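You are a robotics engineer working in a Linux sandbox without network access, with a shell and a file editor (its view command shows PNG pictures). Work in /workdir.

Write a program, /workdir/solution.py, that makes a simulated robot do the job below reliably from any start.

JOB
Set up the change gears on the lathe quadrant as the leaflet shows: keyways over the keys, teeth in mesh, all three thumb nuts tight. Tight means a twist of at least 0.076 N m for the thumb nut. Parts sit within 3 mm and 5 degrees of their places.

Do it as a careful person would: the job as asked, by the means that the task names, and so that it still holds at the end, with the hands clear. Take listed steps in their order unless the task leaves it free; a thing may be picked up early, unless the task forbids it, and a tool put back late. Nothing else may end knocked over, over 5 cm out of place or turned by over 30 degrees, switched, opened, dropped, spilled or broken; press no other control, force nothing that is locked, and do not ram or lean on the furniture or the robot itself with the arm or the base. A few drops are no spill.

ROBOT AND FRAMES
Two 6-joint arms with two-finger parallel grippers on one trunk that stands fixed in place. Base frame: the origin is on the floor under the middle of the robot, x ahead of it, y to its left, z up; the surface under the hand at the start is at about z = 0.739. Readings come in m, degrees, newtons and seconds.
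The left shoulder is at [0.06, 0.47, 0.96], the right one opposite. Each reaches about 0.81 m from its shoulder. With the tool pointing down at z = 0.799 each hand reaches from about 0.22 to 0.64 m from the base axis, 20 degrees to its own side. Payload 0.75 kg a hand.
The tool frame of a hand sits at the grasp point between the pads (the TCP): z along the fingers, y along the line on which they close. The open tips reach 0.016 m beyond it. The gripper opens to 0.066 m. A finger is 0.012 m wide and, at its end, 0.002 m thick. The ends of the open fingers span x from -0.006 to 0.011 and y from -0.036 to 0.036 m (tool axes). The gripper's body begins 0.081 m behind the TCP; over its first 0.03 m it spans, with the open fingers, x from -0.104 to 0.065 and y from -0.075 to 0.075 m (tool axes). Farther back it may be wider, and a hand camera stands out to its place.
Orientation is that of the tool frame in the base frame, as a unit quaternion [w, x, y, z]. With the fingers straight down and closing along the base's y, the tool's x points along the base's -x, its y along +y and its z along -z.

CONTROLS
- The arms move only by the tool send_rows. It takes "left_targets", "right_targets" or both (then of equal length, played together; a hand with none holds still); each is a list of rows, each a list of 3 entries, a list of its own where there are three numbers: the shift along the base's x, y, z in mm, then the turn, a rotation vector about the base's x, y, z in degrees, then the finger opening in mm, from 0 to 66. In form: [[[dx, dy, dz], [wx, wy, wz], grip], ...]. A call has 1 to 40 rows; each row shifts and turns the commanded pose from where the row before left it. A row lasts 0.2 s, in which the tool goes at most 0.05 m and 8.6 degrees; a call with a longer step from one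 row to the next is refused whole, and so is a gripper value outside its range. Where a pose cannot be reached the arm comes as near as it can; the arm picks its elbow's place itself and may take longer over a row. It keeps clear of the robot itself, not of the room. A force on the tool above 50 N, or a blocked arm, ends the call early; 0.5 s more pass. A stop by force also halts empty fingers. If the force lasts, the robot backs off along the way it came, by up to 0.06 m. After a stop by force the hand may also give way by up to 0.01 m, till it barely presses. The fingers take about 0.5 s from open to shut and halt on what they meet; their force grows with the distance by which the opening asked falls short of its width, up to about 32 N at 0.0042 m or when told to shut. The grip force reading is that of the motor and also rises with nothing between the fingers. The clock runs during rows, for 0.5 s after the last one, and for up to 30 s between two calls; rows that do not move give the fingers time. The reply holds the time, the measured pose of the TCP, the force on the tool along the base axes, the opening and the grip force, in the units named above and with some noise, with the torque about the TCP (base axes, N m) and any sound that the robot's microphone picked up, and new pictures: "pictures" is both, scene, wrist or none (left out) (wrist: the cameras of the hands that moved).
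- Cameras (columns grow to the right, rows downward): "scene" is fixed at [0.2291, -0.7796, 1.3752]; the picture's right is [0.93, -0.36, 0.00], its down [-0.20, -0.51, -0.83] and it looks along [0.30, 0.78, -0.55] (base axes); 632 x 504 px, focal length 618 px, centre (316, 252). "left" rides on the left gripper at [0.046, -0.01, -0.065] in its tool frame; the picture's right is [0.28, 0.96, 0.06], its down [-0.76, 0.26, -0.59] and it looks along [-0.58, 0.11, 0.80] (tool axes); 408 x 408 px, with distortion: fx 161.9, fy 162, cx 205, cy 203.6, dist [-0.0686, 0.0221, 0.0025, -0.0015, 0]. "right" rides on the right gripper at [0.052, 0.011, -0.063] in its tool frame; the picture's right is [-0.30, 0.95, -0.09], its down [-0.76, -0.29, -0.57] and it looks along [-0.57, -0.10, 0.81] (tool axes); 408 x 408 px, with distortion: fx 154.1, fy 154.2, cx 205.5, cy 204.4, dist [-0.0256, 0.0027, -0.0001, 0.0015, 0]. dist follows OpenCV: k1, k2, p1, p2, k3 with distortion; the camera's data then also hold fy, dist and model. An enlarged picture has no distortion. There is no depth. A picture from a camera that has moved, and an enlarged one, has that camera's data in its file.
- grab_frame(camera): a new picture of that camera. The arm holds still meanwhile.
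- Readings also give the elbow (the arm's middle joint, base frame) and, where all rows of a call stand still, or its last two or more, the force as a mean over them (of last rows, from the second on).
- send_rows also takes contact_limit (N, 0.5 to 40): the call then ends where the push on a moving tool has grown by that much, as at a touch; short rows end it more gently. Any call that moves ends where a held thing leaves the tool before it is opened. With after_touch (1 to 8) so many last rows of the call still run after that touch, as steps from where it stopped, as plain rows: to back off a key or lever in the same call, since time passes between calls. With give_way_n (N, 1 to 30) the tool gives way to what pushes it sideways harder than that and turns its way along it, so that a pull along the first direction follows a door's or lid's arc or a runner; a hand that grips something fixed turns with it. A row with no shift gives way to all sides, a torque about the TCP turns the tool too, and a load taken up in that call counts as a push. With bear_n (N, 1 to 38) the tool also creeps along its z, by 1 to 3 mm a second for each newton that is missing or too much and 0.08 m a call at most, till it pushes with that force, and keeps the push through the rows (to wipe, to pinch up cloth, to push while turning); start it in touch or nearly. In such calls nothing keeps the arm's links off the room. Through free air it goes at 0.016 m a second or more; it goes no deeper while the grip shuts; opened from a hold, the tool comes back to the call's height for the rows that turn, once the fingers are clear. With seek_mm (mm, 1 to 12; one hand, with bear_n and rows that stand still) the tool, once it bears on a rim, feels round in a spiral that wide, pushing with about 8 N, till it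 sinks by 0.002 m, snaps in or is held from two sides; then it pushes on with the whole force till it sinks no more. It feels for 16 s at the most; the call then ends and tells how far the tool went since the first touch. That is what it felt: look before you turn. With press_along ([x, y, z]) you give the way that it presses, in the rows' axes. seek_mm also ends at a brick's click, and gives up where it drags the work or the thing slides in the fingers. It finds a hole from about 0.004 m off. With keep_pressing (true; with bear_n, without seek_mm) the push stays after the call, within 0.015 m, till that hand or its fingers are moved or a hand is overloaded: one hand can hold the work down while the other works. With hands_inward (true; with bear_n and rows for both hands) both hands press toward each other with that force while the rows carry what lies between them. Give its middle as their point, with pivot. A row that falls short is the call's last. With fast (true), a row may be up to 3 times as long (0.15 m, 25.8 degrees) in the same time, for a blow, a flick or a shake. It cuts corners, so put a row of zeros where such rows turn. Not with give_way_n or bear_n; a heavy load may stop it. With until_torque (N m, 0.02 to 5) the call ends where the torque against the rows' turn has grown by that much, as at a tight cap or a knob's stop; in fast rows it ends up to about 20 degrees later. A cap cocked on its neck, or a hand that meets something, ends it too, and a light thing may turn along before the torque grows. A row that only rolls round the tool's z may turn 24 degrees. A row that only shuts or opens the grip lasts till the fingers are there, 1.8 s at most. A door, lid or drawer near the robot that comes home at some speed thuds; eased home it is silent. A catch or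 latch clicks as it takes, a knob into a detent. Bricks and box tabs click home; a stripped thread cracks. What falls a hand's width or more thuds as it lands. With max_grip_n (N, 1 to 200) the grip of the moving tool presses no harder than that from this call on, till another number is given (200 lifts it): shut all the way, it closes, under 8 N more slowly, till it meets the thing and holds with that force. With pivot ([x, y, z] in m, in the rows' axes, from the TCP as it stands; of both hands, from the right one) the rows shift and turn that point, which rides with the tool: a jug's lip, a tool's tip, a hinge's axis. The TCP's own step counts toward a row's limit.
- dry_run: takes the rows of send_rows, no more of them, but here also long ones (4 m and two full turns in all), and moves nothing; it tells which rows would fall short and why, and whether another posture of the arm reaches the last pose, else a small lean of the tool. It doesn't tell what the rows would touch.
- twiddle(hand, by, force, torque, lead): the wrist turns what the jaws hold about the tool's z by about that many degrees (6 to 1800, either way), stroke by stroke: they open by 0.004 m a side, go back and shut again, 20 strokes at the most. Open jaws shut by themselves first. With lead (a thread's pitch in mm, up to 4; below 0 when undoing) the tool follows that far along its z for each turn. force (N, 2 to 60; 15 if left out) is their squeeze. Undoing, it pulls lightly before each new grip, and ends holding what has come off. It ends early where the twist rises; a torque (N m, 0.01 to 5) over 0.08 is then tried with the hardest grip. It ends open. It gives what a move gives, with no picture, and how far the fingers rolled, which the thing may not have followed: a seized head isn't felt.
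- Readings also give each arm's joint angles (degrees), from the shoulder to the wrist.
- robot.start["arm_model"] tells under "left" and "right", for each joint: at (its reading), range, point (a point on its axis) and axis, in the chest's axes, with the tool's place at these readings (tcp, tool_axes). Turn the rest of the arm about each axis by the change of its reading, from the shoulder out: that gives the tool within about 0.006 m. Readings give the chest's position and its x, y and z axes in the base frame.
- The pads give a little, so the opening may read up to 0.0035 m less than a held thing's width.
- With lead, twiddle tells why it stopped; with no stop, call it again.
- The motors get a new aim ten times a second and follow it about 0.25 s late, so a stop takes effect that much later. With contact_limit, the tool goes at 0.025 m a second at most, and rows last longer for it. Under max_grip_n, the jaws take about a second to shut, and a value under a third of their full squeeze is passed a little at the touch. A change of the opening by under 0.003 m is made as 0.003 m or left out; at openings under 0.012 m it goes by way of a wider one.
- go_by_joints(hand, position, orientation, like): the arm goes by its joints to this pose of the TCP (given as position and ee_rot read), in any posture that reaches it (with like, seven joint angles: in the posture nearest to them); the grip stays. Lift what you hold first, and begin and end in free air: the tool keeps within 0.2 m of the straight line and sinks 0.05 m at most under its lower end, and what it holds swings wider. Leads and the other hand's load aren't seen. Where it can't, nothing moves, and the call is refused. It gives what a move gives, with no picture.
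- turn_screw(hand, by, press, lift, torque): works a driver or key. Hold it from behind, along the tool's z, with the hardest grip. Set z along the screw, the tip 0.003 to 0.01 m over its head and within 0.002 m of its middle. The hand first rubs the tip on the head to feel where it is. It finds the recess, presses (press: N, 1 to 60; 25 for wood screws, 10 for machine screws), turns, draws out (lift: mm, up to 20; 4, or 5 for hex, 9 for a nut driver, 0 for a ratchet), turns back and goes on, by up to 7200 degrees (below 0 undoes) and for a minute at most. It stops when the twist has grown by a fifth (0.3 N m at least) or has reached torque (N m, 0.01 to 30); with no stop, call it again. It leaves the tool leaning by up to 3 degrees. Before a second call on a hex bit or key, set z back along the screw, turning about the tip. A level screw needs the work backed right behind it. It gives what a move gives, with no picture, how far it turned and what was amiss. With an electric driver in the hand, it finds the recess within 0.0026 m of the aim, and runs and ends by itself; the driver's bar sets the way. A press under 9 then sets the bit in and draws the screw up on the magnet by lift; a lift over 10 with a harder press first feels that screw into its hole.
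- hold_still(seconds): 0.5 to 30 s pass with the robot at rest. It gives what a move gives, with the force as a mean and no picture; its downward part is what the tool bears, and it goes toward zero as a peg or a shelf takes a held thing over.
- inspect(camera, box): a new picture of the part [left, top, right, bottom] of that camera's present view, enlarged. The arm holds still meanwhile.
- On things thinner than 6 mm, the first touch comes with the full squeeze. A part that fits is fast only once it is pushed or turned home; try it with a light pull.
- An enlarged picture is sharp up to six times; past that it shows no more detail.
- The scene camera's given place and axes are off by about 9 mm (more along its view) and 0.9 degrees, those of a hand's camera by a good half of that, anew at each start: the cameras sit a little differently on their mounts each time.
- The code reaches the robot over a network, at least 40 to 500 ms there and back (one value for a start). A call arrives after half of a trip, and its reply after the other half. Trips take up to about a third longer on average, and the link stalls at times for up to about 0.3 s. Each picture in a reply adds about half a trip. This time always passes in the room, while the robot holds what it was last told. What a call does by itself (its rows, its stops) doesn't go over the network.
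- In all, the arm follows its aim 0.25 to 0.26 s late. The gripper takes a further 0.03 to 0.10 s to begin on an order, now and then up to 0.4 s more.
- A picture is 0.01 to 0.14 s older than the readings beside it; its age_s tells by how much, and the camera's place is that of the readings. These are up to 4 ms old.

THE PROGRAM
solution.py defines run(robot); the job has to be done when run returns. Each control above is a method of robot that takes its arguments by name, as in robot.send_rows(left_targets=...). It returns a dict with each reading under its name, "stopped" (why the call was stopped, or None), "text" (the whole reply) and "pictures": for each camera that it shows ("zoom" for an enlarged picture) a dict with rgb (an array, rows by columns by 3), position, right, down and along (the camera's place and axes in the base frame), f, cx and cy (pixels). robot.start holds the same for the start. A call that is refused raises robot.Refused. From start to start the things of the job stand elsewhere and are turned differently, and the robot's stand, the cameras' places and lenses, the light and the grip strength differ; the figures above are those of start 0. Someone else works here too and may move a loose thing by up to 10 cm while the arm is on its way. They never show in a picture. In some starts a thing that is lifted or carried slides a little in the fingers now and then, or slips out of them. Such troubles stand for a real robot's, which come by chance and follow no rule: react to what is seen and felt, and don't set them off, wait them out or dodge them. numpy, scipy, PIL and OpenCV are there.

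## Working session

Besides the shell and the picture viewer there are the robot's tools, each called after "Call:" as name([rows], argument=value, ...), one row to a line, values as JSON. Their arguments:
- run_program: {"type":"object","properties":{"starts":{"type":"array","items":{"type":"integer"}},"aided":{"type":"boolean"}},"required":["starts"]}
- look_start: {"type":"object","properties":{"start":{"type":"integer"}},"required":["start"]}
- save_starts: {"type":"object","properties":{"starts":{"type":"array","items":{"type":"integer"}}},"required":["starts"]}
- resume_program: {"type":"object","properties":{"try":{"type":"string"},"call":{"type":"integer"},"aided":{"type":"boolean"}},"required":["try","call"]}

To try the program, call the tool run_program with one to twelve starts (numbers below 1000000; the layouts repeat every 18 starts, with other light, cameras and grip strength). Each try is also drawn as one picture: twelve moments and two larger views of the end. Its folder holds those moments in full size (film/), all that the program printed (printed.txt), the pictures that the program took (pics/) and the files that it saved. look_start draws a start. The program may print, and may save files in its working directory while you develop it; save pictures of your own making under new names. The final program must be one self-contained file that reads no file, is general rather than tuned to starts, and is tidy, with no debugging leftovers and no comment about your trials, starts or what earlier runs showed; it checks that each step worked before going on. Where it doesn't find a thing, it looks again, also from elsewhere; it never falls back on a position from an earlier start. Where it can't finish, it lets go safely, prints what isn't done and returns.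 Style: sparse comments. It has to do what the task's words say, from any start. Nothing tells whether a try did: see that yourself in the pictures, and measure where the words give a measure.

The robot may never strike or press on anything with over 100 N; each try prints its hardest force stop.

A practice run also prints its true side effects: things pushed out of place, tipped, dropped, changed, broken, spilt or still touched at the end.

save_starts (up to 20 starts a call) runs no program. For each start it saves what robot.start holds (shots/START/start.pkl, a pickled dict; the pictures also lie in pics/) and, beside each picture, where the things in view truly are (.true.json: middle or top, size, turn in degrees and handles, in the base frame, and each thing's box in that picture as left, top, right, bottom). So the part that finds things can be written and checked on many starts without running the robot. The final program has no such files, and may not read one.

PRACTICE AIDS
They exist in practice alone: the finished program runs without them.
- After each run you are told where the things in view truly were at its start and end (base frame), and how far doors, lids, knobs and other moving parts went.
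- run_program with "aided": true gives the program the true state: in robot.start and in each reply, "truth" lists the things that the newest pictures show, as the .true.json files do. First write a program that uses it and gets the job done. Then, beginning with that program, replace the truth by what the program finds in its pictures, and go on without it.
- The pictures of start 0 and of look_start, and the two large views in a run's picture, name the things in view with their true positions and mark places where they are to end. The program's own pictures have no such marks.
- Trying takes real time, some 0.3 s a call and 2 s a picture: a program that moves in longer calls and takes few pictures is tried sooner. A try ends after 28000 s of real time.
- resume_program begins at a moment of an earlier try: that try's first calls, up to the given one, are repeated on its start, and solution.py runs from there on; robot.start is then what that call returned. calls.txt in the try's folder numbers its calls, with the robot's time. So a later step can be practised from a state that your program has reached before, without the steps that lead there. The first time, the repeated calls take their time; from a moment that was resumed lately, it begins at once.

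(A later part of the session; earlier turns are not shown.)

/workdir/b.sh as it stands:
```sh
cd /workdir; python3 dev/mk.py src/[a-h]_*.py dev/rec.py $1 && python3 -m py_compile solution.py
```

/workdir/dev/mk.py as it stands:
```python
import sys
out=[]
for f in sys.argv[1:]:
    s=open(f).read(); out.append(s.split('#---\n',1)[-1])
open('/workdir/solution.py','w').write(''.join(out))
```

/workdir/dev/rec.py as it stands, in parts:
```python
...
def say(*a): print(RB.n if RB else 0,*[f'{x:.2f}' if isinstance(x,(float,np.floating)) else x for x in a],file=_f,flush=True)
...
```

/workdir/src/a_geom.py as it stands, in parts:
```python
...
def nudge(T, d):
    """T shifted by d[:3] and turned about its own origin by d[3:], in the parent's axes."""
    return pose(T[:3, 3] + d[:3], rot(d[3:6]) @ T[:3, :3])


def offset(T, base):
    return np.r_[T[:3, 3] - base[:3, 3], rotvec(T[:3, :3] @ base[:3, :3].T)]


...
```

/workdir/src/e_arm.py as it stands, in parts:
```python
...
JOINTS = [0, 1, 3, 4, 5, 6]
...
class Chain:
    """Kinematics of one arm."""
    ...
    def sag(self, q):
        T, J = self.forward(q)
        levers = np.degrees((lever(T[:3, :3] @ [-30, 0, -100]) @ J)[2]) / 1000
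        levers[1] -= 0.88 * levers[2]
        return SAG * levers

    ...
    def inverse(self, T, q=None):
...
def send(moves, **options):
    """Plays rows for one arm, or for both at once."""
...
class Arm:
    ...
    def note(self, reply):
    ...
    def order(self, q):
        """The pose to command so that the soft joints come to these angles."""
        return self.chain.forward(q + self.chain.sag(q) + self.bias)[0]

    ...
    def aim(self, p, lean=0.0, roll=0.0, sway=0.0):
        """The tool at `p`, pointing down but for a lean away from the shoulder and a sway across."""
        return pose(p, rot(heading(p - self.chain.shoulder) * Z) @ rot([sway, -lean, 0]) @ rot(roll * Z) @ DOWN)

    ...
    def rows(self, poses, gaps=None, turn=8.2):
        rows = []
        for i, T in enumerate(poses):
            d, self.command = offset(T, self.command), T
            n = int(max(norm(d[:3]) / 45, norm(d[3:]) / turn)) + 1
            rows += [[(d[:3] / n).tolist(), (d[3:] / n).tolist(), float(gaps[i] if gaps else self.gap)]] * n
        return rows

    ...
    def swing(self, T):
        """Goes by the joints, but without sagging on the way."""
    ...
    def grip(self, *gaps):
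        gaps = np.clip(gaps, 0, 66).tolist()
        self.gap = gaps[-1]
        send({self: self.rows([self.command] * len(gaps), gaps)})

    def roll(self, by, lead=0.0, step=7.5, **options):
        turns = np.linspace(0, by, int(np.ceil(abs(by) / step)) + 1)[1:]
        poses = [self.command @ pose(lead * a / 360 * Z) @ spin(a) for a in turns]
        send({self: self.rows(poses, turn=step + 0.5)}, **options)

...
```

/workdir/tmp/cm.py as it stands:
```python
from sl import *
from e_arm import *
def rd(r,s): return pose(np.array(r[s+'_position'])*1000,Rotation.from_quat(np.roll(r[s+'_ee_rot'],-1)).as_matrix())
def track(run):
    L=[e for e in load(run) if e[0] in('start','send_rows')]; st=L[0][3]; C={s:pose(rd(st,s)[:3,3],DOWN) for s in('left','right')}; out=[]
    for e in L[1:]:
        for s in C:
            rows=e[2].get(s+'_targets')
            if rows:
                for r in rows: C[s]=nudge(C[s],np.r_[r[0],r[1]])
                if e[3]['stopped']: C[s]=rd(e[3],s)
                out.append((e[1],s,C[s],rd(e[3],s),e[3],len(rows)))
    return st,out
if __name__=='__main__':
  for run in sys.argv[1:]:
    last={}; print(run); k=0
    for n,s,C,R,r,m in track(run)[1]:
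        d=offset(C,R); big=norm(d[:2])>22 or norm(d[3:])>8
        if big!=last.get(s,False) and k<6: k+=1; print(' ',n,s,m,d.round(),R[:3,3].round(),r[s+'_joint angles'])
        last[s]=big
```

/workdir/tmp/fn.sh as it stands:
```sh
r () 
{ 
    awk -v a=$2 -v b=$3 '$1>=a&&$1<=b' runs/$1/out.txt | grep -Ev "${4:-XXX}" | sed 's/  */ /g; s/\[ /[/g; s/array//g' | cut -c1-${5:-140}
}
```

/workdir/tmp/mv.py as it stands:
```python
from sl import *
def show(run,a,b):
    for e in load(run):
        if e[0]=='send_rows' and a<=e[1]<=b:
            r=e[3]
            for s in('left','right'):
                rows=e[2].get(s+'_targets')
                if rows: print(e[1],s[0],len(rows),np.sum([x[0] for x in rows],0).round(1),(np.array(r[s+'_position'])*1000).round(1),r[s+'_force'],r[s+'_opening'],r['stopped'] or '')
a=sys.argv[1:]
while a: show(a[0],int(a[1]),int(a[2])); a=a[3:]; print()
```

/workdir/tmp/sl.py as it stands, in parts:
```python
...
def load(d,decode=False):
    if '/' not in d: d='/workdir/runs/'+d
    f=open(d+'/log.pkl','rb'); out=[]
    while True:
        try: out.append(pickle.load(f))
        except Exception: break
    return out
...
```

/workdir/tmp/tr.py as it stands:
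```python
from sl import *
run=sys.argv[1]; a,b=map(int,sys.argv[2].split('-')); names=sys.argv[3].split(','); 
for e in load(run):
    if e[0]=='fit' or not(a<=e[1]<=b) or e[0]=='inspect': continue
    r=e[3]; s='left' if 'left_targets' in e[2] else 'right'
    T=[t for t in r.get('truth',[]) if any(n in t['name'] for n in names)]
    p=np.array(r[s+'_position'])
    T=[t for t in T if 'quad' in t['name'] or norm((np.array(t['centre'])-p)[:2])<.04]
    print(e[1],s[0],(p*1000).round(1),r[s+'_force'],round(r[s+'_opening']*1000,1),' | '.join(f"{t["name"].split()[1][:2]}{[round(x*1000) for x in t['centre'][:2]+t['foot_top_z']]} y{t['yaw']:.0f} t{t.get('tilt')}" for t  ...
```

```bash
cd /workdir/tmp; cat > hh.py <<'EOF'
from cm import *
for s,a,b in ((8,1221,1237),(0,1287,1297)):
    st,out=track(f'041_start{s}'); ch=Chain(st,'right')
    for n,sd,C,R,r,m in out:
        if a<=n<=b and sd=='right' and n%2:
            q=ch.inverse(R,np.array(r['right_joint angles'])[JOINTS]); qc=ch.inverse(C,q)
            print(n,offset(C,R).round(1),q.round(1),(qc-q-ch.sag(q)).round(1))
    print(ch.range.tolist())
EOF
python3 hh.py; . ./fn.sh; cd ..; r 041_start8 1222 1238 keyed; r 041_start0 1285 1297
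```

```text
1221 [-3.  -3.9 -7.3  1.5  0.5 -0. ] [ 56.1  15.5 121.2  20.1  20.7 -45.5] [-0.6  1.1  2.5  7.6 -2.3 -7.8]
1225 [ 2.9 -0.1 -4.8  2.   0.4  0. ] [ 56.2  20.7 122.7  25.3  14.6 -50.7] [ -1.2   1.7   1.1  13.   -1.5 -13.6]
1227 [-0.1 -2.2 -7.5  1.5  0.7 -0. ] [ 56.2  20.8 122.6  26.9  14.7 -52.6] [ -0.9   1.9   1.5  12.1  -1.4 -12.5]
1229 [ 0.6 -0.8 -3.8  2.2  0.2 -0.1] [ 56.3  21.1 122.3  26.8  15.1 -52.5] [ -0.9   1.3   1.7  13.   -1.9 -13.4]
1231 [-0.3 -3.1 -6.   1.6  0.4 -0. ] [ 56.2  21.1 122.4  28.   15.  -53.8] [ -0.9   1.5   1.8  11.9  -1.6 -12.3]
1233 [ -1.6  -4.  -10.7   1.4   0.9  -0.1] [ 56.6  22.5 122.6  27.9  13.3 -54. ] [ -1.    2.3   1.8  16.2  -1.6 -16.5]
1235 [ -4.   -8.2 -13.    0.7   1.4  -0.5] [ 56.4  22.8 122.5  30.1  13.  -56.5] [ -0.9   2.2   2.3  14.5  -1.3 -14.4]
1237 [ -5.9  -8.5 -14.9   0.4   1.6   0.2] [ 56.5  22.8 122.5  29.7  12.9 -55.6] [ -0.8   2.5   2.3  14.9  -1.1 -15.3]
[[-175.0, 175.0], [-104.0, 70.0], [2.0, 147.0], [-175.0, 175.0], [-105.0, 126.0], [-175.0, 175.0]]
1287 [ 3.   0.7 -5.6  1.8  0.1 -0.4] [ 55.5  20.3 125.4  29.4  12.6 -48.6] [ -0.9   2.    1.   14.1  -1.7 -14.2]
1289 [ 2.9  1.2 -5.5  2.   0.1  0.1] [ 55.5  20.8 125.2  29.5  13.1 -48.2] [ -1.    2.    0.9  14.7  -1.4 -15.4]
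1291 [ 2.3 -0.3 -5.5  1.9  0.2 -0. ] [ 55.5  21.3 124.9  30.3  13.3 -49. ] [ -1.1   1.9   1.2  14.7  -1.4 -15.4]
1293 [ 3.8  0.5 -5.4  2.2 -0.   0. ] [ 55.5  21.3 124.9  30.4  13.6 -48.9] [ -1.2   2.    1.1  15.4  -1.6 -16.2]
1297 [ -9.3   3.5 -17.9   0.7   1.1   1.4] [ 54.2  21.9 125.3  36.1  11.4 -55.2] [  0.7   3.9   0.7  18.   -1.2 -18.4]
[[-175.0, 175.0], [-104.0, 70.0], [2.0, 147.0], [-175.0, 175.0], [-105.0, 126.0], [-175.0, 175.0]]
1223 look right quadrant 0.56 seen 0.37 inn [-1. -0.2 -0.5 -0.1 0.2 -0.1] err [-5.6 -0.4 1.6 -0.2]
1232 look right quadrant 0.45 seen 0.36 inn [-0.1 0.2 -0.2 -0.1 0.4 -0.2] err [-5.6 -0.2 1.7 -0.3]
1237 close_in [4.7 -6.2 0.6 -1.9 -1.2 -1.2]
1238 SETBACK the fingers missed the wall of the boss
1286 look right quadrant 0.53 seen 0.81 inn [1.5 0.5 0.9 0.2 0.2 0. ] err [2.3 -0.2 1.8 -0.2]
1295 look right quadrant 0.45 seen 0.75 inn [-0. -0.4 -0.2 0.1 0.1 -0.1] err [2.2 -0.8 0.9 -0.3]
1297 SETBACK the fingers met something
```

```bash
cd /workdir; . tmp/fn.sh; n=$(grep ' CK 13' runs/041_start3/out.txt | cut -d' ' -f1); r 041_start3 $n $((n+95)) 'keyed|lower|close_in' 130; tmp/o 041_start3 'plan thumb' 60 | awk '{printf "%s:%s %s %s | ", $1,$6,$7,$8}'; cd tmp; python3 tr.py 041_start3 $((n+14))-$((n+32)) nut | cut -c1-120
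```

```text
942 CK 13 mount thumb nut B 39.9
945 look right thumb nut 0.59 seen 1.00 inn [2.3 2.4 -5.1 4. 0.4 0.2] err [17. 2.5 14.8 -177.5]
945 plan thumb nut right 58.01 [(0, 0.58, 6)]
949 look right thumb nut 0.52 seen 1.00 inn [-0.1 -0.2 0.6 0.2 0. 0. ] err [16.9 2.3 15.5 -178. ]
952 look right thumb nut 0.59 seen 1.00 inn [-0.1 0. -0. 0. -0.1 0.1] err [16.9 2.3 15.3 -178.9]
958 clasp 23.40 24.86
961 measure right thumb nut 0.57 seen 0.69 inn [0.1 1.2 0.6 0. -0.3 -0.3] err [17.4 2.1 15.9 170.1]
961 hold [-0. 0.7 -0.5 -0. -0.4 0.2]
974 look right thumb nut 0.48 seen 1.00 inn [0.3 1.1 -0.5 1.2 0.7 0.1] err [14.5 5. 15.1 -179.5]
974 plan thumb nut right 58.00 [(0, 0.51, 0)]
979 look right thumb nut 0.62 seen 1.00 inn [0.3 -0.2 -0.2 -0. -0. -0. ] err [14.7 4.7 15.1 -179.8]
982 look right thumb nut 0.66 seen 1.00 inn [0.1 0.2 -0.1 -0. 0. -0. ] err [14.8 4.9 15.1 -179.5]
988 clasp 23.40 24.85
991 measure right thumb nut 0.55 seen 0.69 inn [-0.6 -0.3 1.1 0.1 -0.1 -0. ] err [14. 5.8 15.4 175.8]
991 hold [1.2 -0.1 -1. 0. -0.1 0. ]
1005 look right thumb nut 0.44 seen 1.00 inn [-0.8 -0.3 -1.1 0.7 0.2 -0.1] err [14.9 5.1 14.9 -179.6]
1005 plan thumb nut right 58.00 [(0, 0.51, 1)]
1010 look right thumb nut 0.62 seen 1.00 inn [0. -0.3 0.3 -0.2 -0.2 0. ] err [14.9 4.8 15.5 -179.7]
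1013 look right thumb nut 0.70 seen 1.00 inn [-0.3 -0. -0.2 -0. 0. 0. ] err [14.6 4.8 15.2 -179.5]
1017 clasp 23.40 24.85
1020 measure right thumb nut 0.60 seen 0.69 inn [0.3 0.8 0.7 0.3 -0.3 0. ] err [13.9 5.6 16.3 173.1]
1020 hold [-0.5 0.1 -0.7 -0. -0.4 -0.1]
1033 look right thumb nut 0.47 seen 1.00 inn [0.4 0.8 -0.9 0.2 0.4 -0. ] err [14.7 4.8 15. 179.6]
1033 plan thumb nut right 58.00 [(0, 0.51, 0)]
974:58.00 [(0, 0.51, | 1005:58.00 [(0, 0.51, | 1033:58.00 [(0, 0.51, | 1060:58.00 [(0, 0.51, | 1087:58.00 [(0, 0.51, | 1113:58.00 [(0, 0.51, | 1140:58.00 [(0, 0.51, | 1169:58.00 [(0, 0.51, | 1199:58.00 [(0, 0.51, | 1226:58.00 [(0, 0.51, | 1254:58.00 [(0, 0.51, | 1284:58.00 [(0, 0.51, | 1313:58.00 [(0, 0.51, | 1342:58.00 [(0, 0.51, | 1371:58.00 [(0, 0.51, | 1396:62.96 [(0, 0.46, | 1428:58.00 [(0, 0.51, | 1457:58.00 [(0, 0.51, | 1487:58.00 [(0, 0.51, | 1517:58.00 [(0, 0.51, | 1547:58.00 [(0, 0.51, | 1576:58.00 [(0, 0.51, | 1606:58.00 [(0, 0.51, | 1637:58.00 [(0, 0.51, | 1664:58.00 [(0, 0.51, | 1692:58.00 [(0, 0.51, | 1721:58.00 [(0, 0.51, | 1751:59.50 [(5, 0.54, | 1780:59.50 [(5, 0.54, | 1808:59.50 [(5, 0.54, | 1837:59.50 [(5, 0.54, | 1864:59.50 [(5, 0.54, | 1894:59.50 [(5, 0.54, | 1923:59.50 [(5, 0.54, | 1954:59.50 [(5, 0.54, | 1983:59.50 [(5, 0.54, | 2012:59.50 [(5, 0.54, | 2043:59.50 [(5, 0.54, | 2072:59.50 [(5, 0.54, | 2102:59.50 [(5, 0.54, | 2131:59.50 [(5, 0.54, | 2160:59.50 [(5, 0.54, | 2192:59.50 [(5, 0.54, | 2223:59.50 [(5, 0.54, | 2251:59.50 [(5, 0.54, | 2279:59.50 [(5, 0.54, | 2308:59.50 [(5, 0.54, | 2337:59.50 [(5, 0.54, | 2365:59.50 [(5, 0.54, | 2394:59.50 [(5, 0.54, | 2423:59.50 [(5, 0.54, | 2451:59.50 [(5, 0.54, | 2482:59.50 [(5, 0.54, | 2512:59.50 [(5, 0.54, | 2543:59.50 [(5, 0.54, | 2571:59.50 [(5, 0.54, | 2602:59.50 [(5, 0.54, | 2631:59.50 [(5, 0.54, | 2657:5.25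 [(0, 0.46, | 2789:0.18 [(0, 0.82, | 956 r [ 391.8 -423.   772.7] [-5.7, -1.8, 2.5] 34.8 nu[394, -421, 745, 777] y-88 t90
957 r [ 393.4 -422.6  773.2] [-5.3, -2.6, 2.6] 34.8 nu[394, -421, 745, 777] y-88 t90
958 r [ 394.3 -422.   772.9] [-3.6, 0.2, 1.2] 23.4 nu[394, -420, 745, 776] y-89 t90
959 r [ 394.9 -421.9  788.9] [0.5, -0.4, -5.2] 23.4 nu[395, -420, 761, 792] y-91 t91
960 r [ 394.4 -421.7  853.4] [-1.5, -0.4, -6.6] 23.4 nu[394, -420, 826, 857] y-92 t91
962 r [ 286.4 -277.8  852.6] [5.7, 4.1, -2.4] 23.4 nu[285, -271, 825, 856] y-50 t90
963 r [ 285.6 -276.4  783.5] [2.6, 0.6, 2.1] 23.4 nu[283, -269, 756, 786] y-49 t90
964 r [ 285.3 -276.4  777.9] [1.9, -0.3, 1.6] 23.4 nu[283, -269, 750, 781] y-48 t89
965 r [ 285.2 -276.7  773.8] [-0.9, -1.0, 2.9] 23.4 nu[283, -269, 746, 776] y-48 t89
966 r [ 286.4 -275.8  772.9] [0.2, -1.5, 13.1] 23.4 nu[284, -268, 745, 776] y-50 t90
967 r [ 286.5 -275.7  772.9] [-1.6, -3.8, 15.0] 23.4 nu[284, -268, 745, 776] y-50 t90
968 r [ 286.3 -275.5  772.8] [-3.9, -3.8, 1.1] 23.4 nu[284, -268, 745, 776] y-50 t90
969 r [ 285.6 -275.9  773. ] [-1.8, -2.1, 1.1] 30.8 nu[284, -267, 745, 776] y-51 t90
970 r [ 287.3 -274.   854.7] [-0.1, -0.5, -5.2] 30.8 nu[284, -267, 745, 776] y-51 t90
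971 r [ 285.9 -275.6  853. ] [6.0, 4.7, -3.2] 30.8 nu[284, -267, 745, 776] y-51 t90
972 r [ 284.8 -277.   844.8] [1.4, 1.2, 3.2] 30.8 nu[284, -267, 745, 776] y-51 t90
973 r [ 283.6 -277.6  843.4] [1.0, 0.7, 2.1] 65.7 nu[284, -267, 745, 776] y-51 t90
```

```bash
cd /workdir; . tmp/fn.sh; r 041_start3 2644 2720 'keyed|lower|close_in|quadrant' 130; cd tmp; python3 sf.py 041_start3 2645-2675 size=260 cols=4
```

```text
2644 TEXT ['stopped in row 8 (right hand): the held thing left the tool; the commanded pose is now the measured one']
2644 SETBACK stopped in row 8 (right hand): the held thing left the tool; the commanded pose is now the measured one
2654 id right [266. -282. 761.] 0.72 thumb nut 0 [7.9 0.4 0.1 -53.9]
2657 look right thumb nut 0.57 seen 1.00 inn [0.4 -0.3 -1.7 0. -0.2 0. ] err [8.3 0.1 -1.2 -53.9]
2657 plan thumb nut right 5.25 [(0, 0.46, 21), (0, 0.89, -31)]
2662 look right thumb nut 0.58 seen 1.00 inn [0.1 0.3 -0.7 0.1 -0.2 -0. ] err [8.2 0.4 -1.5 -53.9]
2666 look right thumb nut 0.60 seen 1.00 inn [0.2 -0.1 -0.2 -0. -0.1 -0. ] err [8.4 0.2 -1.4 -53.9]
2670 clasp 23.90 24.84
2673 measure right thumb nut 0.60 seen 0.77 inn [-0. 0. -0.2 -0.3 -0.2 -0. ] err [8.8 0.5 -1.6 -54.3]
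2673 hold [0.3 -0.3 0.7 0.4 -0. -0.1]
2673 CK thread
2676 measure right thumb nut 0.58 seen 0.78 inn [0. 0.4 0.3 0.2 -0.3 -0. ] err [6.5 -0.4 -2.1 -54.7]
2676 hold [0. -0. 0. 0.1 -0. -0. ]
2686 thread thumb nut B 0 44.48 47.60 F0 q-91 nut 288,14 798 y-138 t175
2694 measure right thumb nut 0.56 seen 1.00 inn [-0.2 -0.2 0.1 0.1 0.2 -0. ] err [6.3 0.2 -2.3 -103.3]
2694 EXAMINE thumb nut B [0.2 -0.2 43.6 -0.2 0.1 -0. ] F0 q-91 nut 288,14 798 y104 t180
2700 measure left thumb nut 0.60 seen 1.00 inn [0.1 -0.3 -0.1 -0.1 0. 0. ] err [6.7 0.1 -2.3 -103.2]
2705 measure left thumb nut 0.61 seen 1.00 inn [0.2 -0.3 -0.1 -0.1 0. -0. ] err [6.4 -0. -2.3 -103.2]
2710 rolled B 43.38 -146.56 0.16 23.60 False F5 q-91 nut 288,14 797 y172 t180
2714 measure left thumb nut 0.57 seen 0.92 inn [0.1 -0.4 -1.1 -0.1 0. -0. ] err [6.5 0.1 -2.3 -171.1]
2717 rolled B 42.26 -146.46 0.20 23.90 False F-1 q-90 nut 285,17 796 y-120 t180
```

View /workdir/tmp/a.png

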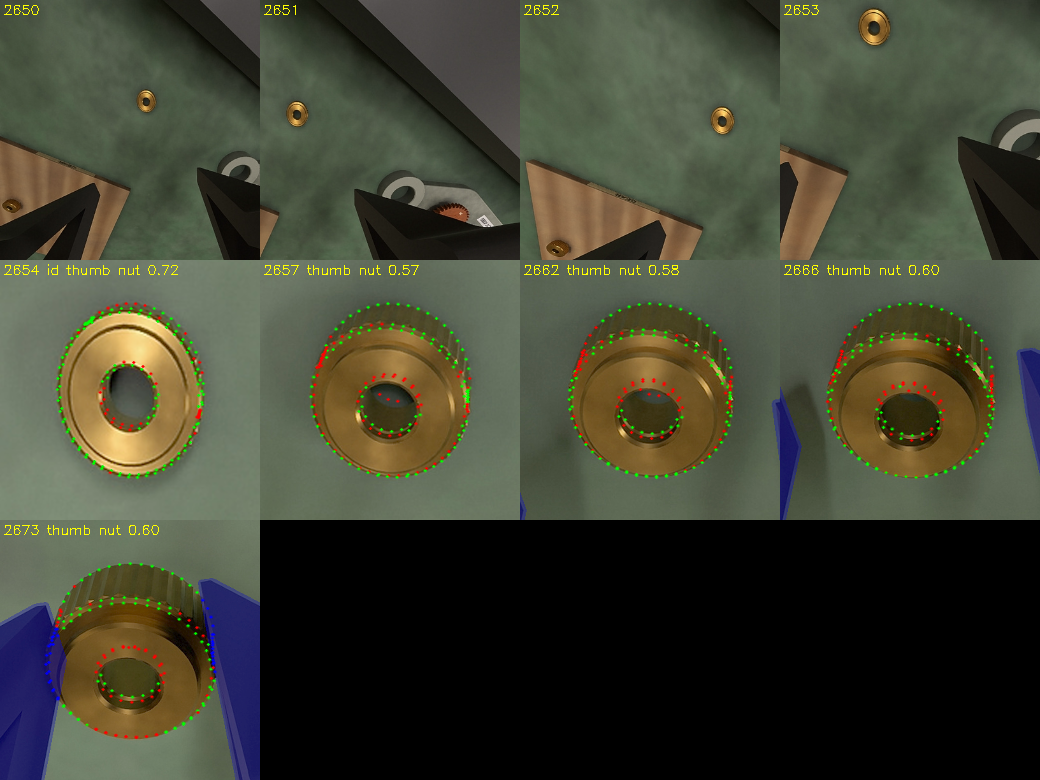

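```bash
cd /workdir/tmp; cat > dr.py <<'EOF'
from sl import *
for run in sorted(glob.glob(f'/workdir/runs/{sys.argv[1]}_*')):
    L=[e for e in load(run) if e[0] in('send_rows','inspect')]
    for i,e in enumerate(L):
        r=e[3]
        if 'left the tool' in (r.get('stopped') or '') and e[0]=='send_rows':
            s='left' if '(left' in r['stopped'] else 'right'; p=np.array(r[s+'_position'])
            j=next(k for k in range(i,0,-1) if L[k][0]=='send_rows' and L[k][2].get(s+'_targets') and L[k][2][s+'_targets'][0][2]>0)
            T=[t for t in L[min(i+8,len(L)-1)][3]['truth'] if 'foot_top_z' in t and 'board' not in t['name']]
            held=min([t for t in L[j][3]['truth'] if 'board' not in t['name'] and 'centre' in t],key=lambda t:norm(np.array(t['centre'])-L[j][3][s+'_position']))['name']
            t=min([t for t in T if t['name']==held],key=lambda t:norm((np.array(t['centre'])-p)[:2]),default={})
            print(run[-11:],e[1],s,'dt %.1f'%(r['clock']-L[j][3]['clock']),(p*1000).round(),'open',r[s+'_opening'],held,t.get('centre'),t.get('foot_top_z'),t.get('tilt'))
EOF
python3 dr.py 041; python3 dr.py '03[5-9]'; cd ..; . tmp/fn.sh; r 041_start12 600 760 'keyed|lower|close_in|quadrant|press|coax' 120
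```

```text
/041_start1 163 left dt 22.6 [359.  52. 779.] open 0.0 lathe quadrant [0.38, -0.033, 0.759] [0.734, 0.783] 0
/041_start1 198 right dt 6.0 [ 367. -113.  774.] open 0.0 lathe quadrant [0.34, -0.03, 0.759] [0.734, 0.783] 0
041_start12 157 left dt 34.3 [393.  27. 772.] open 0.0 lathe quadrant [0.431, -0.05, 0.757] [0.731, 0.783] 0
041_start12 158 left dt 35.6 [393.  27. 772.] open 0.0 lathe quadrant [0.431, -0.05, 0.757] [0.731, 0.783] 0
041_start12 462 right dt 21.3 [306.   9. 812.] open 0.0 large iron gear [0.332, 0.045, 0.755] [0.75, 0.761] 0
/041_start3 414 right dt 5.5 [ 287. -275.  843.] open 0.0 small steel gear [0.284, -0.265, 0.754] [0.748, 0.759] 0
/041_start3 595 left dt 5.0 [571. 325. 842.] open 0.0 small brass gear [0.56, 0.323, 0.775] [0.756, 0.793] 24
/041_start3 1384 right dt 4.4 [ 290. -271.  818.] open 0.0 thumb nut [0.259, -0.282, 0.761] [0.745, 0.777] 90
/041_start3 2644 right dt 2.9 [ 288. -273.  793.] open 0.0 thumb nut [0.26, -0.282, 0.756] [0.748, 0.763] 180
/041_start4 362 left dt 17.1 [313.  -8. 849.] open 0.0 large iron gear [0.3, -0.006, 0.787] [0.765, 0.809] 30
/041_start5 137 left dt 42.0 [285.  48. 791.] open 0.0 lathe quadrant [0.299, -0.039, 0.771] [0.746, 0.796] 0
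/041_start7 298 left dt 12.0 [297. 271. 851.] open 0.0 large iron gear [0.266, 0.224, 0.75] [0.745, 0.754] 0
/041_start7 623 right dt 9.7 [ 447. -122.  846.] open 0.0 large fibre gear [0.469, -0.139, 0.75] [0.745, 0.754] 0
/041_start7 1100 right dt 11.6 [283.  -7. 818.] open 0.0 thumb nut [0.296, -0.024, 0.796] [0.79, 0.803] 0
/041_start9 196 left dt 38.2 [400.  35. 786.] open 0.0 lathe quadrant [0.378, -0.039, 0.771] [0.748, 0.794] 0
/038_start0 303 right dt 14.0 [434. -74. 842.] open 0.0 large iron gear [0.452, -0.087, 0.744] [0.739, 0.749] 0
/038_start1 97 right dt 2.9 [488. -47. 777.] open 0.0 lathe quadrant [0.523, -0.041, 0.759] [0.734, 0.783] 0
/038_start1 128 right dt 2.5 [477. -56. 773.] open 0.0 lathe quadrant [0.516, -0.045, 0.759] [0.734, 0.783] 0
/038_start1 148 right dt 4.7 [461. -55. 775.] open 0.0 lathe quadrant [0.506, -0.051, 0.759] [0.734, 0.783] 0
038_start12 159 right dt 14.2 [439. -73. 774.] open 0.0 lathe quadrant [0.469, -0.057, 0.757] [0.731, 0.783] 0
/039_start3 432 right dt 5.6 [ 621. -296.  845.] open 0.0 small steel gear [0.653, -0.33, 0.766] [0.761, 0.771] 0
615 measure right iron gear 0.71 seen 1.00 inn [-0.3 -0.1 1. -0.1 -0.1 0.1] err [5.2 -3.2 -0.3 -0.6]
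615 EXAMINE iron gear B [0. -0.4 20.4 0.1 -0.1 -0.8] F0 q-82 bus 304,6 750 y1 t0|iro 304,6 753 y-1 t0
618 measure right bush 0.68 seen 1.00 inn [-0.1 -0.3 0.3 -0. -0.4 0.7] err [5.8 -2.7 -1.2 0.1]
618 EXAMINE bush A [0.3 -0.1 16.7 0.4 -0.1 9.8] F0 q-82 bus 281,49 750 y9 t0
621 look right steel gear 0.18 seen 1.00 inn [-8.7 -10.5 -0.9 0. -0. 8.1] err [8.6 -1.7 -0.9 8.5]
621 SETBACK the steel gear is not where it was
628 id right [327. -356. 742.] 1.93 steel gear 0 [5.1 -2.9 3. -97.2]
631 measure right iron gear 0.73 seen 1.00 inn [0. 0. 0.9 -0.1 -0.2 -0. ] err [5.4 -2.9 -0.4 -0.6]
631 EXAMINE iron gear B [0. 0. 20.3 0.2 -0.1 -0.8] F0 q-82 bus 304,6 750 y1 t0|iro 304,6 753 y-1 t0
634 measure right bush 0.69 seen 1.00 inn [-0.1 -0.3 0.4 0.2 -0.3 0.1] err [5.5 -2.6 -1. 0.2]
634 EXAMINE bush A [0.3 -0.1 16.8 0.3 0.1 10. ] F0 q-82 bus 281,49 750 y9 t0
637 look right steel gear 0.86 seen 1.00 inn [0.4 -0.3 -3.7 -0.3 -0.1 0. ] err [5.4 -3.1 0.1 -97.2]
637 plan steel gear right 6.94 [(0, 0.48, -85), (0, 0.93, 130)]
642 look right steel gear 0.83 seen 1.00 inn [0.6 -0.2 -1.7 -0.1 0.1 0. ] err [5.6 -3.4 -0.7 -0.2]
650 look right steel gear 0.82 seen 1.00 inn [-0.1 0.4 -0.8 -0.1 0.1 -0. ] err [5.5 -3.2 -1. -0.2]
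654 clasp 43.40 44.33
657 measure right steel gear 0.81 seen 0.94 inn [-0.1 -0.1 -0.3 -0.1 -0.2 0.1] err [5.6 -2.2 -0.7 -0.2]
657 hold [0.3 -0.2 0.5 0.2 0. -0. ]
657 CK thread
660 measure right steel gear 0.72 seen 0.95 inn [0.2 -0.1 -1.4 -0.1 0. 2.8] err [5. -3.1 0.5 -0.5]
660 hold [-0.2 0. 1.2 0. -0.2 -2.8]
672 measure right steel gear 0.36 seen 0.95 inn [0.2 -0.7 -0.8 1. 0.6 -0.3] err [5.8 -3.5 0.1 -1. ]
672 hold [-0.9 -0.2 1.2 0.3 1.1 0.4]
681 measure right steel gear 0.37 seen 0.95 inn [-0.4 0.2 0.7 1.2 1.7 0.2] err [4.9 -3.1 -0.1 -1.6]
681 hold [0.6 0. -0.3 1.1 1.9 -0.1]
690 measure right steel gear 0.74 seen 0.95 inn [-0.6 0.8 1. 3.7 0.6 1. ] err [5.1 -1.8 -0.4 0.2]
690 hold [0.9 0.1 -1.2 -1.1 3.6 -0.9]
699 measure right steel gear 0.76 seen 0.95 inn [0.1 -0.2 -0.1 0.2 -0.1 0. ] err [5.2 -2.9 -1.5 0.1]
699 hold [0.1 0.1 -0.1 -0.1 0.2 -0. ]
708 measure right steel gear 0.78 seen 0.95 inn [0.3 -0.1 -0.1 0.1 -0.2 0.1] err [5.2 -3.1 -1.2 -0.1]
708 hold [0. 0. -0. -0.1 0. 0. ]
717 measure right steel gear 0.77 seen 0.95 inn [0.1 -0.2 0.1 -0.1 -0.1 0.1] err [5. -2.4 -0.9 0.1]
717 hold [0. 0. -0. -0. -0. 0.]
726 measure right steel gear 0.78 seen 0.95 inn [-0. -0.1 0.2 0.1 -0.1 0. ] err [5.2 -2.4 -0.7 0.1]
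726 hold [-0. 0. 0. -0. 0. -0.]
734 SETBACK the steel gear does not go over stud A
748 measure right iron gear 0.73 seen 1.00 inn [-0.3 0. 1.3 -0. -0.1 -0. ] err [5. -3.3 -0.1 -0.6]
748 EXAMINE iron gear B [-0.1 -0.3 20.7 0.1 -0. -0.8] F0 q-82 bus 304,6 750 y1 t0|iro 304,6 753 y-1 t0
751 measure right bush 0.66 seen 1.00 inn [-0. -0.1 0.2 0.3 -0.3 0.1] err [5.7 -2.8 -1.5 0.3]
751 EXAMINE bush A [0.1 -0. 16.6 0.4 0.2 10.1] F0 q-82 bus 281,49 750 y9 t0
753 look right steel gear 0.16 seen 1.00 inn [-2.1 -1. -0.5 0. 0. 5.9] err [24.4 -5.4 12.9 6.8]
753 SETBACK the steel gear is not where it was
759 id right [328. -341. 742.] 1.92 steel gear 0 [5.2 -3.2 2.7 -14.4]
```

```bash
cd /workdir/tmp; python3 tr.py 041_start12 700-707 steel | cut -c1-110;  python3 tr.py 041_start12 735-745 steel | cut -c1-110; python3 mv.py 041_start12 701 707 | cut -c1-60; grep -c TEXT ../runs/041_start12/out.txt; python3 sf.py 041_start12 621 708 753 size=330 cols=3
```

```text
701 r [285.7  46.3 813.1] [1.9, 2.7, 2.2] 43.4 st[284, 54, 792, 803] y-73 t1
702 r [286.2  46.4 815.1] [-0.6, -3.8, 1.2] 43.4 st[285, 54, 794, 805] y-73 t1
703 r [284.7  44.4 809. ] [2.1, 4.7, -0.2] 43.4 st[283, 52, 788, 799] y-73 t0
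704 r [285.1  44.5 807.9] [6.0, 11.5, -0.5] 43.4 st[284, 52, 787, 798] y-73 t0
705 r [285.8  45.7 810.2] [9.3, 18.3, -3.2] 43.4 st[284, 54, 789, 800] y-73 t1
706 r [286.1  46.5 812.9] [8.0, 15.8, -2.3] 43.4 st[284, 54, 791, 803] y-73 t1
707 r [286.2  46.8 817.5] [5.2, 13.0, -3.8] 43.4 st[285, 55, 796, 807] y-73 t1
735 r [290.6  56.9 863.1] [-2.6, -6.1, -1.2] 43.4 st[289, 65, 841, 854] y-73 t3
736 r [ 338.2 -338.7  848.1] [6.5, 4.3, -2.9] 43.4 st[339, -335, 826, 841] y12 t5
737 r [ 340.4 -343.   779.4] [-6.1, -0.4, 2.3] 43.4 st[340, -336, 758, 772] y12 t4
738 r [ 341.5 -344.   772.8] [-6.0, -0.8, 1.9] 43.4 st[340, -338, 751, 765] y12 t4
739 r [ 342.5 -345.4  771.2] [-5.7, -0.8, 1.0] 43.4 st[341, -339, 750, 763] y12 t3
740 r [ 343.3 -346.9  769.6] [-4.3, -2.9, 2.9] 43.4 st[342, -341, 748, 762] y11 t3
741 r [ 344.6 -346.8  765.3] [-7.2, -1.2, 1.8] 43.4 st[343, -341, 744, 757] y11 t2
742 r [ 342.  -351.1  774.8] [6.3, 1.8, -4.8] 43.4 st[341, -344, 753, 768] y10 t4
743 r [ 341.2 -351.5  775.6] [4.3, 0.6, -3.7] 50.8 st[322, -339, 731, 742] y10 t0
744 r [ 336.4 -351.8  844. ] [-0.1, -0.3, -5.4] 50.8 st[322, -339, 731, 742] y10 t0
745 r [312.4   0.  845.8] [-6.0, -10.6, 0.3] 50.8 
701 r 4 [ -1.1  -3.8 -19.6] [285.7  46.3 813.1] [1.9, 2.7, 2
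702 r 4 [0.  1.  3.4] [286.2  46.4 815.1] [-0.6, -3.8, 1.2] 
703 r 4 [-0.4 -0.9 -3.7] [284.7  44.4 809. ] [2.1, 4.7, -0.2
704 r 3 [0.8 1.1 4.8] [285.1  44.5 807.9] [6.0, 11.5, -0.5] 
705 r 3 [0.7 2.4 9.5] [285.8  45.7 810.2] [9.3, 18.3, -3.2] 
706 r 4 [-0.2  0.3  0.9] [286.1  46.5 812.9] [8.0, 15.8, -2.
707 r 3 [-0.5  0.1  5.6] [286.2  46.8 817.5] [5.2, 13.0, -3.

12
```

View /workdir/tmp/a.png

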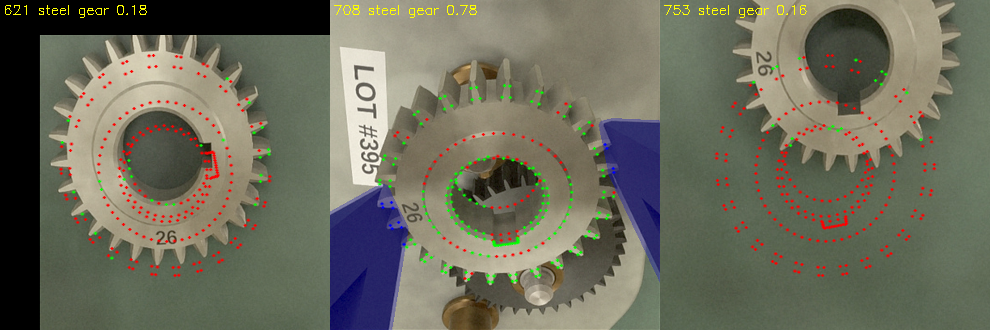

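```bash
cd /workdir/tmp; grep -h TEXT ../runs/041_start12/out.txt | cut -c1-330; grep -h TEXT ../runs/041_*/out.txt | cut -d' ' -f3- | sed 's/[0-9.]\+/N/g' | sort | uniq -c | sort -rn | cut -c1-260; cat > hh.py <<'EOF'
from cm import *
st,out=track(f'041_start12'); ch=Chain(st,'right')
for n,sd,C,R,r,m in out:
    if sd=='right' and (450<n<740 and m>12 or 701<=n<=707):
        q=ch.inverse(R,np.array(r['right_joint angles'])[JOINTS]); qc=ch.inverse(C,q)
        print(n,offset(C,R).round(),q.round(),(qc-q-ch.sag(q)).round(1))
EOF
python3 hh.py | sed 's/  */ /g'
```

```text
157 TEXT ['stopped in row 9 (left hand): the held thing left the tool; the commanded pose is now the measured one']
158 TEXT ['stopped in row 1 (left hand): the held thing left the tool; the commanded pose is now the measured one']
462 TEXT ['stopped in row 4 (right hand): the held thing left the tool; the commanded pose is now the measured one']
1158 TEXT ['stopped in row 4 (left hand): the force on the tool passed its limit at 50 N (the readings are from after the stop); the commanded pose is now the measured one']
1277 TEXT ['right hand out of reach, approached as far as the arm can: row 1 (row 1: joint 2 at its end (1 is at the shoulder); short by 0.003 m and 1.0 degrees)']
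1403 TEXT ['stopped in row 31 (left hand): the torque grew by the amount asked; the commanded pose is now the measured one']
1418 TEXT ['stopped in row 3 (left hand): the torque grew by the amount asked; the commanded pose is now the measured one']
1597 TEXT ['stopped in row 24 (left hand): the torque grew by the amount asked; the commanded pose is now the measured one']
1612 TEXT ['stopped in row 3 (left hand): the torque grew by the amount asked; the commanded pose is now the measured one']
1774 TEXT ['stopped in row 35 (right hand): the torque grew by the amount asked; the commanded pose is now the measured one']
1789 TEXT ['stopped in row 3 (right hand): the torque grew by the amount asked; the commanded pose is now the measured one']
1846 TEXT ['left hand out of reach, approached as far as the arm can: row 9 (row 9: joint 2 at its end (1 is at the shoulder); short by 0.006 m and 0.0 degrees)']
     36 ['stopped in row N (left hand): the torque grew by the amount asked; the commanded pose is now the measured one']
     20 ['stopped in row N (right hand): the torque grew by the amount asked; the commanded pose is now the measured one']
      8 ['stopped in row N (left hand): the held thing left the tool; the commanded pose is now the measured one']
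      8 ['stopped in row N (left hand): the force on the tool passed its limit at N N (the readings are from after the stop); the commanded pose is now the measured one']
      7 ['stopped in row N (right hand): the held thing left the tool; the commanded pose is now the measured one']
      2 ["right hand out of reach, approached as far as the arm can: row N (row N: the arm would meet the robot's body; short by N m and N degrees)"]
      1 ['stopped in row N (right hand): the force on the tool passed its limit at N N (the readings are from after the stop); the commanded pose is now the measured one']
      1 ['right hand out of reach, approached as far as the arm can: row N (row N: joint N at its end (N is at the shoulder); short by N m and N degrees)']
      1 ['left hand out of reach, approached as far as the arm can: row N (row N: joint N at its end (N is at the shoulder); short by N m and N degrees)']
458 [ 3. 3. 1. 2. -3. 0.] [ 22. 7. 129. 4. 45. 115.] [-0.3 -0.7 1.9 1.9 -3.8 -2.1]
460 [-3. 6. 0. 0. -0. 1.] [ 51. 35. 83. 6. 61. -21.] [ 0.7 1.6 -0.3 0. 0.1 -0.1]
461 [-3. 7. 3. 0. -1. 1.] [ 60. 44. 67. 8. 68. -66.] [ 1. 1.5 -0.7 -1.2 0.3 0.4]
466 [ -2. -6. -11. 2. 1. -1.] [ 16. -26. 134. 3. 71. 4.] [-3.1 -0. 2.6 1.9 -1.7 -3.3]
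577 [ 4. -6. -1. 2. -1. 0.] [10. 50. 55. 4. 60. 2.] [-1.2 1.3 1.3 2.1 -1.5 -2.2]
601 [-1. -2. -7. 3. -2. 0.] [ 35. 8. 130. -23. 46. 99.] [-0.9 -0.2 3.1 -0.5 -5.3 0.6]
602 [ -2. -6. -12. 2. -1. -0.] [ 35. 20. 132. -34. 34. 112.] [-1.4 2. 2.4 -3.3 -5.2 3.5]
611 [ 4. -0. -5. 3. -2. 0.] [ 35. 8. 130. -21. 50. 98.] [-1.2 -0.2 2.2 -0.1 -5.1 -0. ]
612 [-2. 2. -4. 1. 2. 0.] [61. 44. 66. 2. 71. 3.] [-0.4 1.5 1. 2.2 -1. -1.5]
619 [ 0. -5. -7. 2. -0. -1.] [ 23. 6. 129. 3. 46. 4.] [-2. 1.1 1.6 2.5 -2.3 -2.9]
629 [-1. 3. -3. 1. 1. 0.] [60. 44. 66. 4. 71. 1.] [-0.4 1.8 0.3 1.8 -0.5 -1.3]
635 [ 0. -5. -8. 1. 0. -0.] [ 22. 3. 133. 3. 45. 4.] [-2. 1.5 1.4 2.3 -2.1 -3.4]
639 [ 1. -5. -11. -1. 1. 0.] [ 21. 4. 133. 7. 43. -88.] [-0.6 2.6 0.2 -1. -0.9 -0. ]
656 [ 4. -2. -4. -1. -0. -0.] [ 22. 5. 131. 4. 44. -85.] [-0.2 1.5 0.1 -1.1 -0.9 0.5]
658 [-4. 2. -2. 3. -2. -0.] [ 64. 56. 45. 3. 85. 129.] [ 0.6 -2. 7.3 -0.3 -6.9 0.7]
701 [-4. -2. -7. 2. -2. -0.] [ 67. 58. 43. -1. 84. 136.] [ 0.5 -1.9 8.2 -0.7 -7.1 1.2]
702 [-4. -1. -5. 2. -2. -0.] [ 67. 58. 43. -1. 84. 136.] [ 0.6 -2.2 8.4 -0.5 -7.3 0.9]
703 [-3. -0. -3. 2. -2. 0.] [ 67. 58. 44. -1. 83. 136.] [ 0.5 -1.9 7.4 -0.5 -6.6 0.7]
704 [-3. 1. 3. 3. -2. -0.] [ 67. 58. 44. -1. 83. 136.] [ 0.5 -2.6 7.5 -0.5 -6.6 1.1]
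705 [-3. 2. 10. 4. -2. -0.] [ 67. 58. 43. -1. 84. 136.] [ 0.5 -3.6 8.1 -0.4 -6.9 1. ]
706 [-3. 1. 9. 4. -2. 0.] [ 67. 58. 43. -1. 84. 136.] [ 0.6 -3.6 8.5 -0.4 -7.2 0.8]
707 [-4. 1. 10. 4. -2. 0.] [ 67. 58. 42. -1. 85. 136.] [ 0.6 -4. 9.1 -0.5 -7.5 0.6]
736 [ 1. -5. -7. 2. 0. -0.] [ 26. 1. 135. -1. 35. 13.] [-2.4 1. 1.7 4. -2.5 -5.4]
737 [ 5. -3. -10. 2. 0. -0.] [ 25. 14. 137. -4. 21. 16.] [-2.3 2.9 0.2 6.7 -2.6 -8. ]
```

```bash
cd /workdir; cat > dev/s4.py <<'EOF'
#---
def SCRIPT(job):
    arm=job.arms[1]
    def show(tag): say(tag,(arm.chain.inverse(arm.command,arm.q)-arm.q-arm.chain.sag(arm.q)).round(2),offset(arm.command,arm.read).round(1))
    def gbj(T):
        r=RB.go_by_joints(hand=arm.side,position=(T[:3,3]/1000).tolist(),orientation=np.roll(Rotation.from_matrix(T[:3,:3]).as_quat(),1).tolist(),like=RB.last['right_joint angles'])
        say([l for l in r['text'].split('\n') if not l.startswith(('left','right_','right j','chest'))]); arm.note(r); arm.command=T; show('gbj')
    def tour():
        for p in ([300,-300,860],[300,0,860],[350,-200,900]):
            arm.swing(arm.aim(np.array(p))); show('swing')
    show('start'); tour()
    gbj(arm.order(arm.q)); arm.grip(66); show('still'); tour()
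    send({arm:arm.rows([nudge(arm.command,np.array([10,10,20,4,4,4]))])})
    gbj(arm.order(arm.q)); arm.grip(66); show('still'); tour()
EOF
sh b.sh dev/s4.py
```

```text
(no output)
```

Call:
run_program(starts=[0], aided=true)

```text
start 0: the program ran to its end; ended at 39 s after 14 calls; force stops 0; side effects: none; picture: runs/042_start0/film.png
truly, at the start (base frame, m): lathe quadrant middle [0.55, 0.023, 0.765], turned -81.0 degrees; keyed bush middle [0.62, 0.425, 0.763], turned -94.0 degrees; keyed bush middle [0.436, 0.304, 0.763], turned 60.0 degrees; keyed bush middle [0.465, 0.25, 0.763], turned 175.0 degrees; small steel gear middle [0.619, -0.295, 0.764], turned -100.0 degrees; large iron gear middle [0.626, -0.396, 0.764], turned 123.0 degrees; small brass gear middle [0.617, 0.378, 0.764], turned -93.0 degrees; large fibre gear middle [0.617, 0.278, 0.764], turned -58.0 degrees; gear spacer middle [0.537, 0.328, 0.764], turned 180.0 degrees; gear spacer middle [0.542, -0.351, 0.764], turned -176.0 degrees; thumb nut middle [0.462, -0.278, 0.758], turned -136.0 degrees; thumb nut middle [0.627, -0.218, 0.746], turned -31.0 degrees; thumb nut middle [0.471, -0.201, 0.746], turned -59.0 degrees; gear parts board middle [0.547, 0.328, 0.751], turned -90.0 degrees; gear parts board middle [0.552, -0.35, 0.751], turned -86.0 degrees
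truly, at the end (base frame, m): lathe quadrant middle [0.55, 0.023, 0.765], turned -81.0 degrees; keyed bush middle [0.62, 0.425, 0.763], turned -94.0 degrees; keyed bush middle [0.436, 0.304, 0.763], turned 60.0 degrees; keyed bush middle [0.465, 0.25, 0.763], turned 175.0 degrees; small steel gear middle [0.619, -0.295, 0.764], turned -100.0 degrees; large iron gear middle [0.626, -0.396, 0.764], turned 123.0 degrees; small brass gear middle [0.617, 0.378, 0.764], turned -93.0 degrees; large fibre gear middle [0.617, 0.278, 0.764], turned -58.0 degrees; gear spacer middle [0.537, 0.328, 0.764], turned 180.0 degrees; gear spacer middle [0.542, -0.351, 0.764], turned -176.0 degrees; thumb nut middle [0.462, -0.278, 0.758], turned -136.0 degrees; thumb nut middle [0.627, -0.218, 0.746], turned -31.0 degrees; thumb nut middle [0.471, -0.201, 0.746], turned -59.0 degrees; gear parts board middle [0.552, -0.35, 0.751], turned -86.0 degrees; gear parts board middle [0.547, 0.328, 0.751], turned -90.0 degrees
```

```bash
cd /workdir; tmp/o 042_start0 | cut -c1-250
```

```text
0 start [0. -0. 0. -0. -0. 0.] [1.5 1. 9. 1. -1. 0. ]
1 swing [-0.48 -0.52 0.4 -0.2 -0.34 -0.47] [4.3 -0.7 5. 0.7 -1.2 0.1]
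2 swing [0.42 0.42 0.2 -0.21 -0.19 0.04] [-1.1 4.9 9.5 1.2 -0.8 0.4]
3 swing [-0.53 -1.14 1.18 -0.03 -0.56 0.07] [2.5 -2.8 9.8 1.2 -1.4 -0.6]
4 ['clock: 12.9']
4 gbj [-0.09 -0.12 0.05 -0.08 0.28 -0.04] [2.5 1.1 8. 0.7 -0.9 -0. ]
5 still [-0.04 -0.14 0.08 -0.18 0.06 -0.04] [2.9 1.6 8. 0.8 -1.1 0.1]
6 swing [-0.19 -0.38 0.03 -0.08 0.29 0.3 ] [3.3 0.9 5.7 0.5 -0.9 -0.4]
7 swing [0.29 0.6 -0.19 -0.15 -0.33 0.02] [0.8 6.3 9.7 1.5 -0.9 0.3]
8 swing [-0.25 -1.12 0.64 -0.03 -0.08 -0.22] [2.2 -0.4 12.2 1.3 -1.4 -0. ]
10 ['clock: 26.7']
10 gbj [0.06 -0.12 0.28 0.01 -0.04 0.4 ] [1.1 1.8 7.2 0.8 -0.8 -0.4]
11 still [0.01 -0.15 0.34 0.13 -0.09 0.31] [1. 1.8 7.2 0.9 -0.8 -0.4]
12 swing [-0.2 -0.41 0.26 -0.43 -0.14 0.69] [3.8 0.1 4.9 0.4 -1.2 -0.6]
13 swing [0.16 1.01 -0.89 0.16 0.56 0.03] [0.8 6. 9.4 1.1 -0.4 0.1]
14 swing [-0.31 -0.95 0.55 -0.01 -0.13 -0.07] [2.9 -0.3 11.5 1.3 -1.4 -0.2]
14 DONE
14 time 18.98
```

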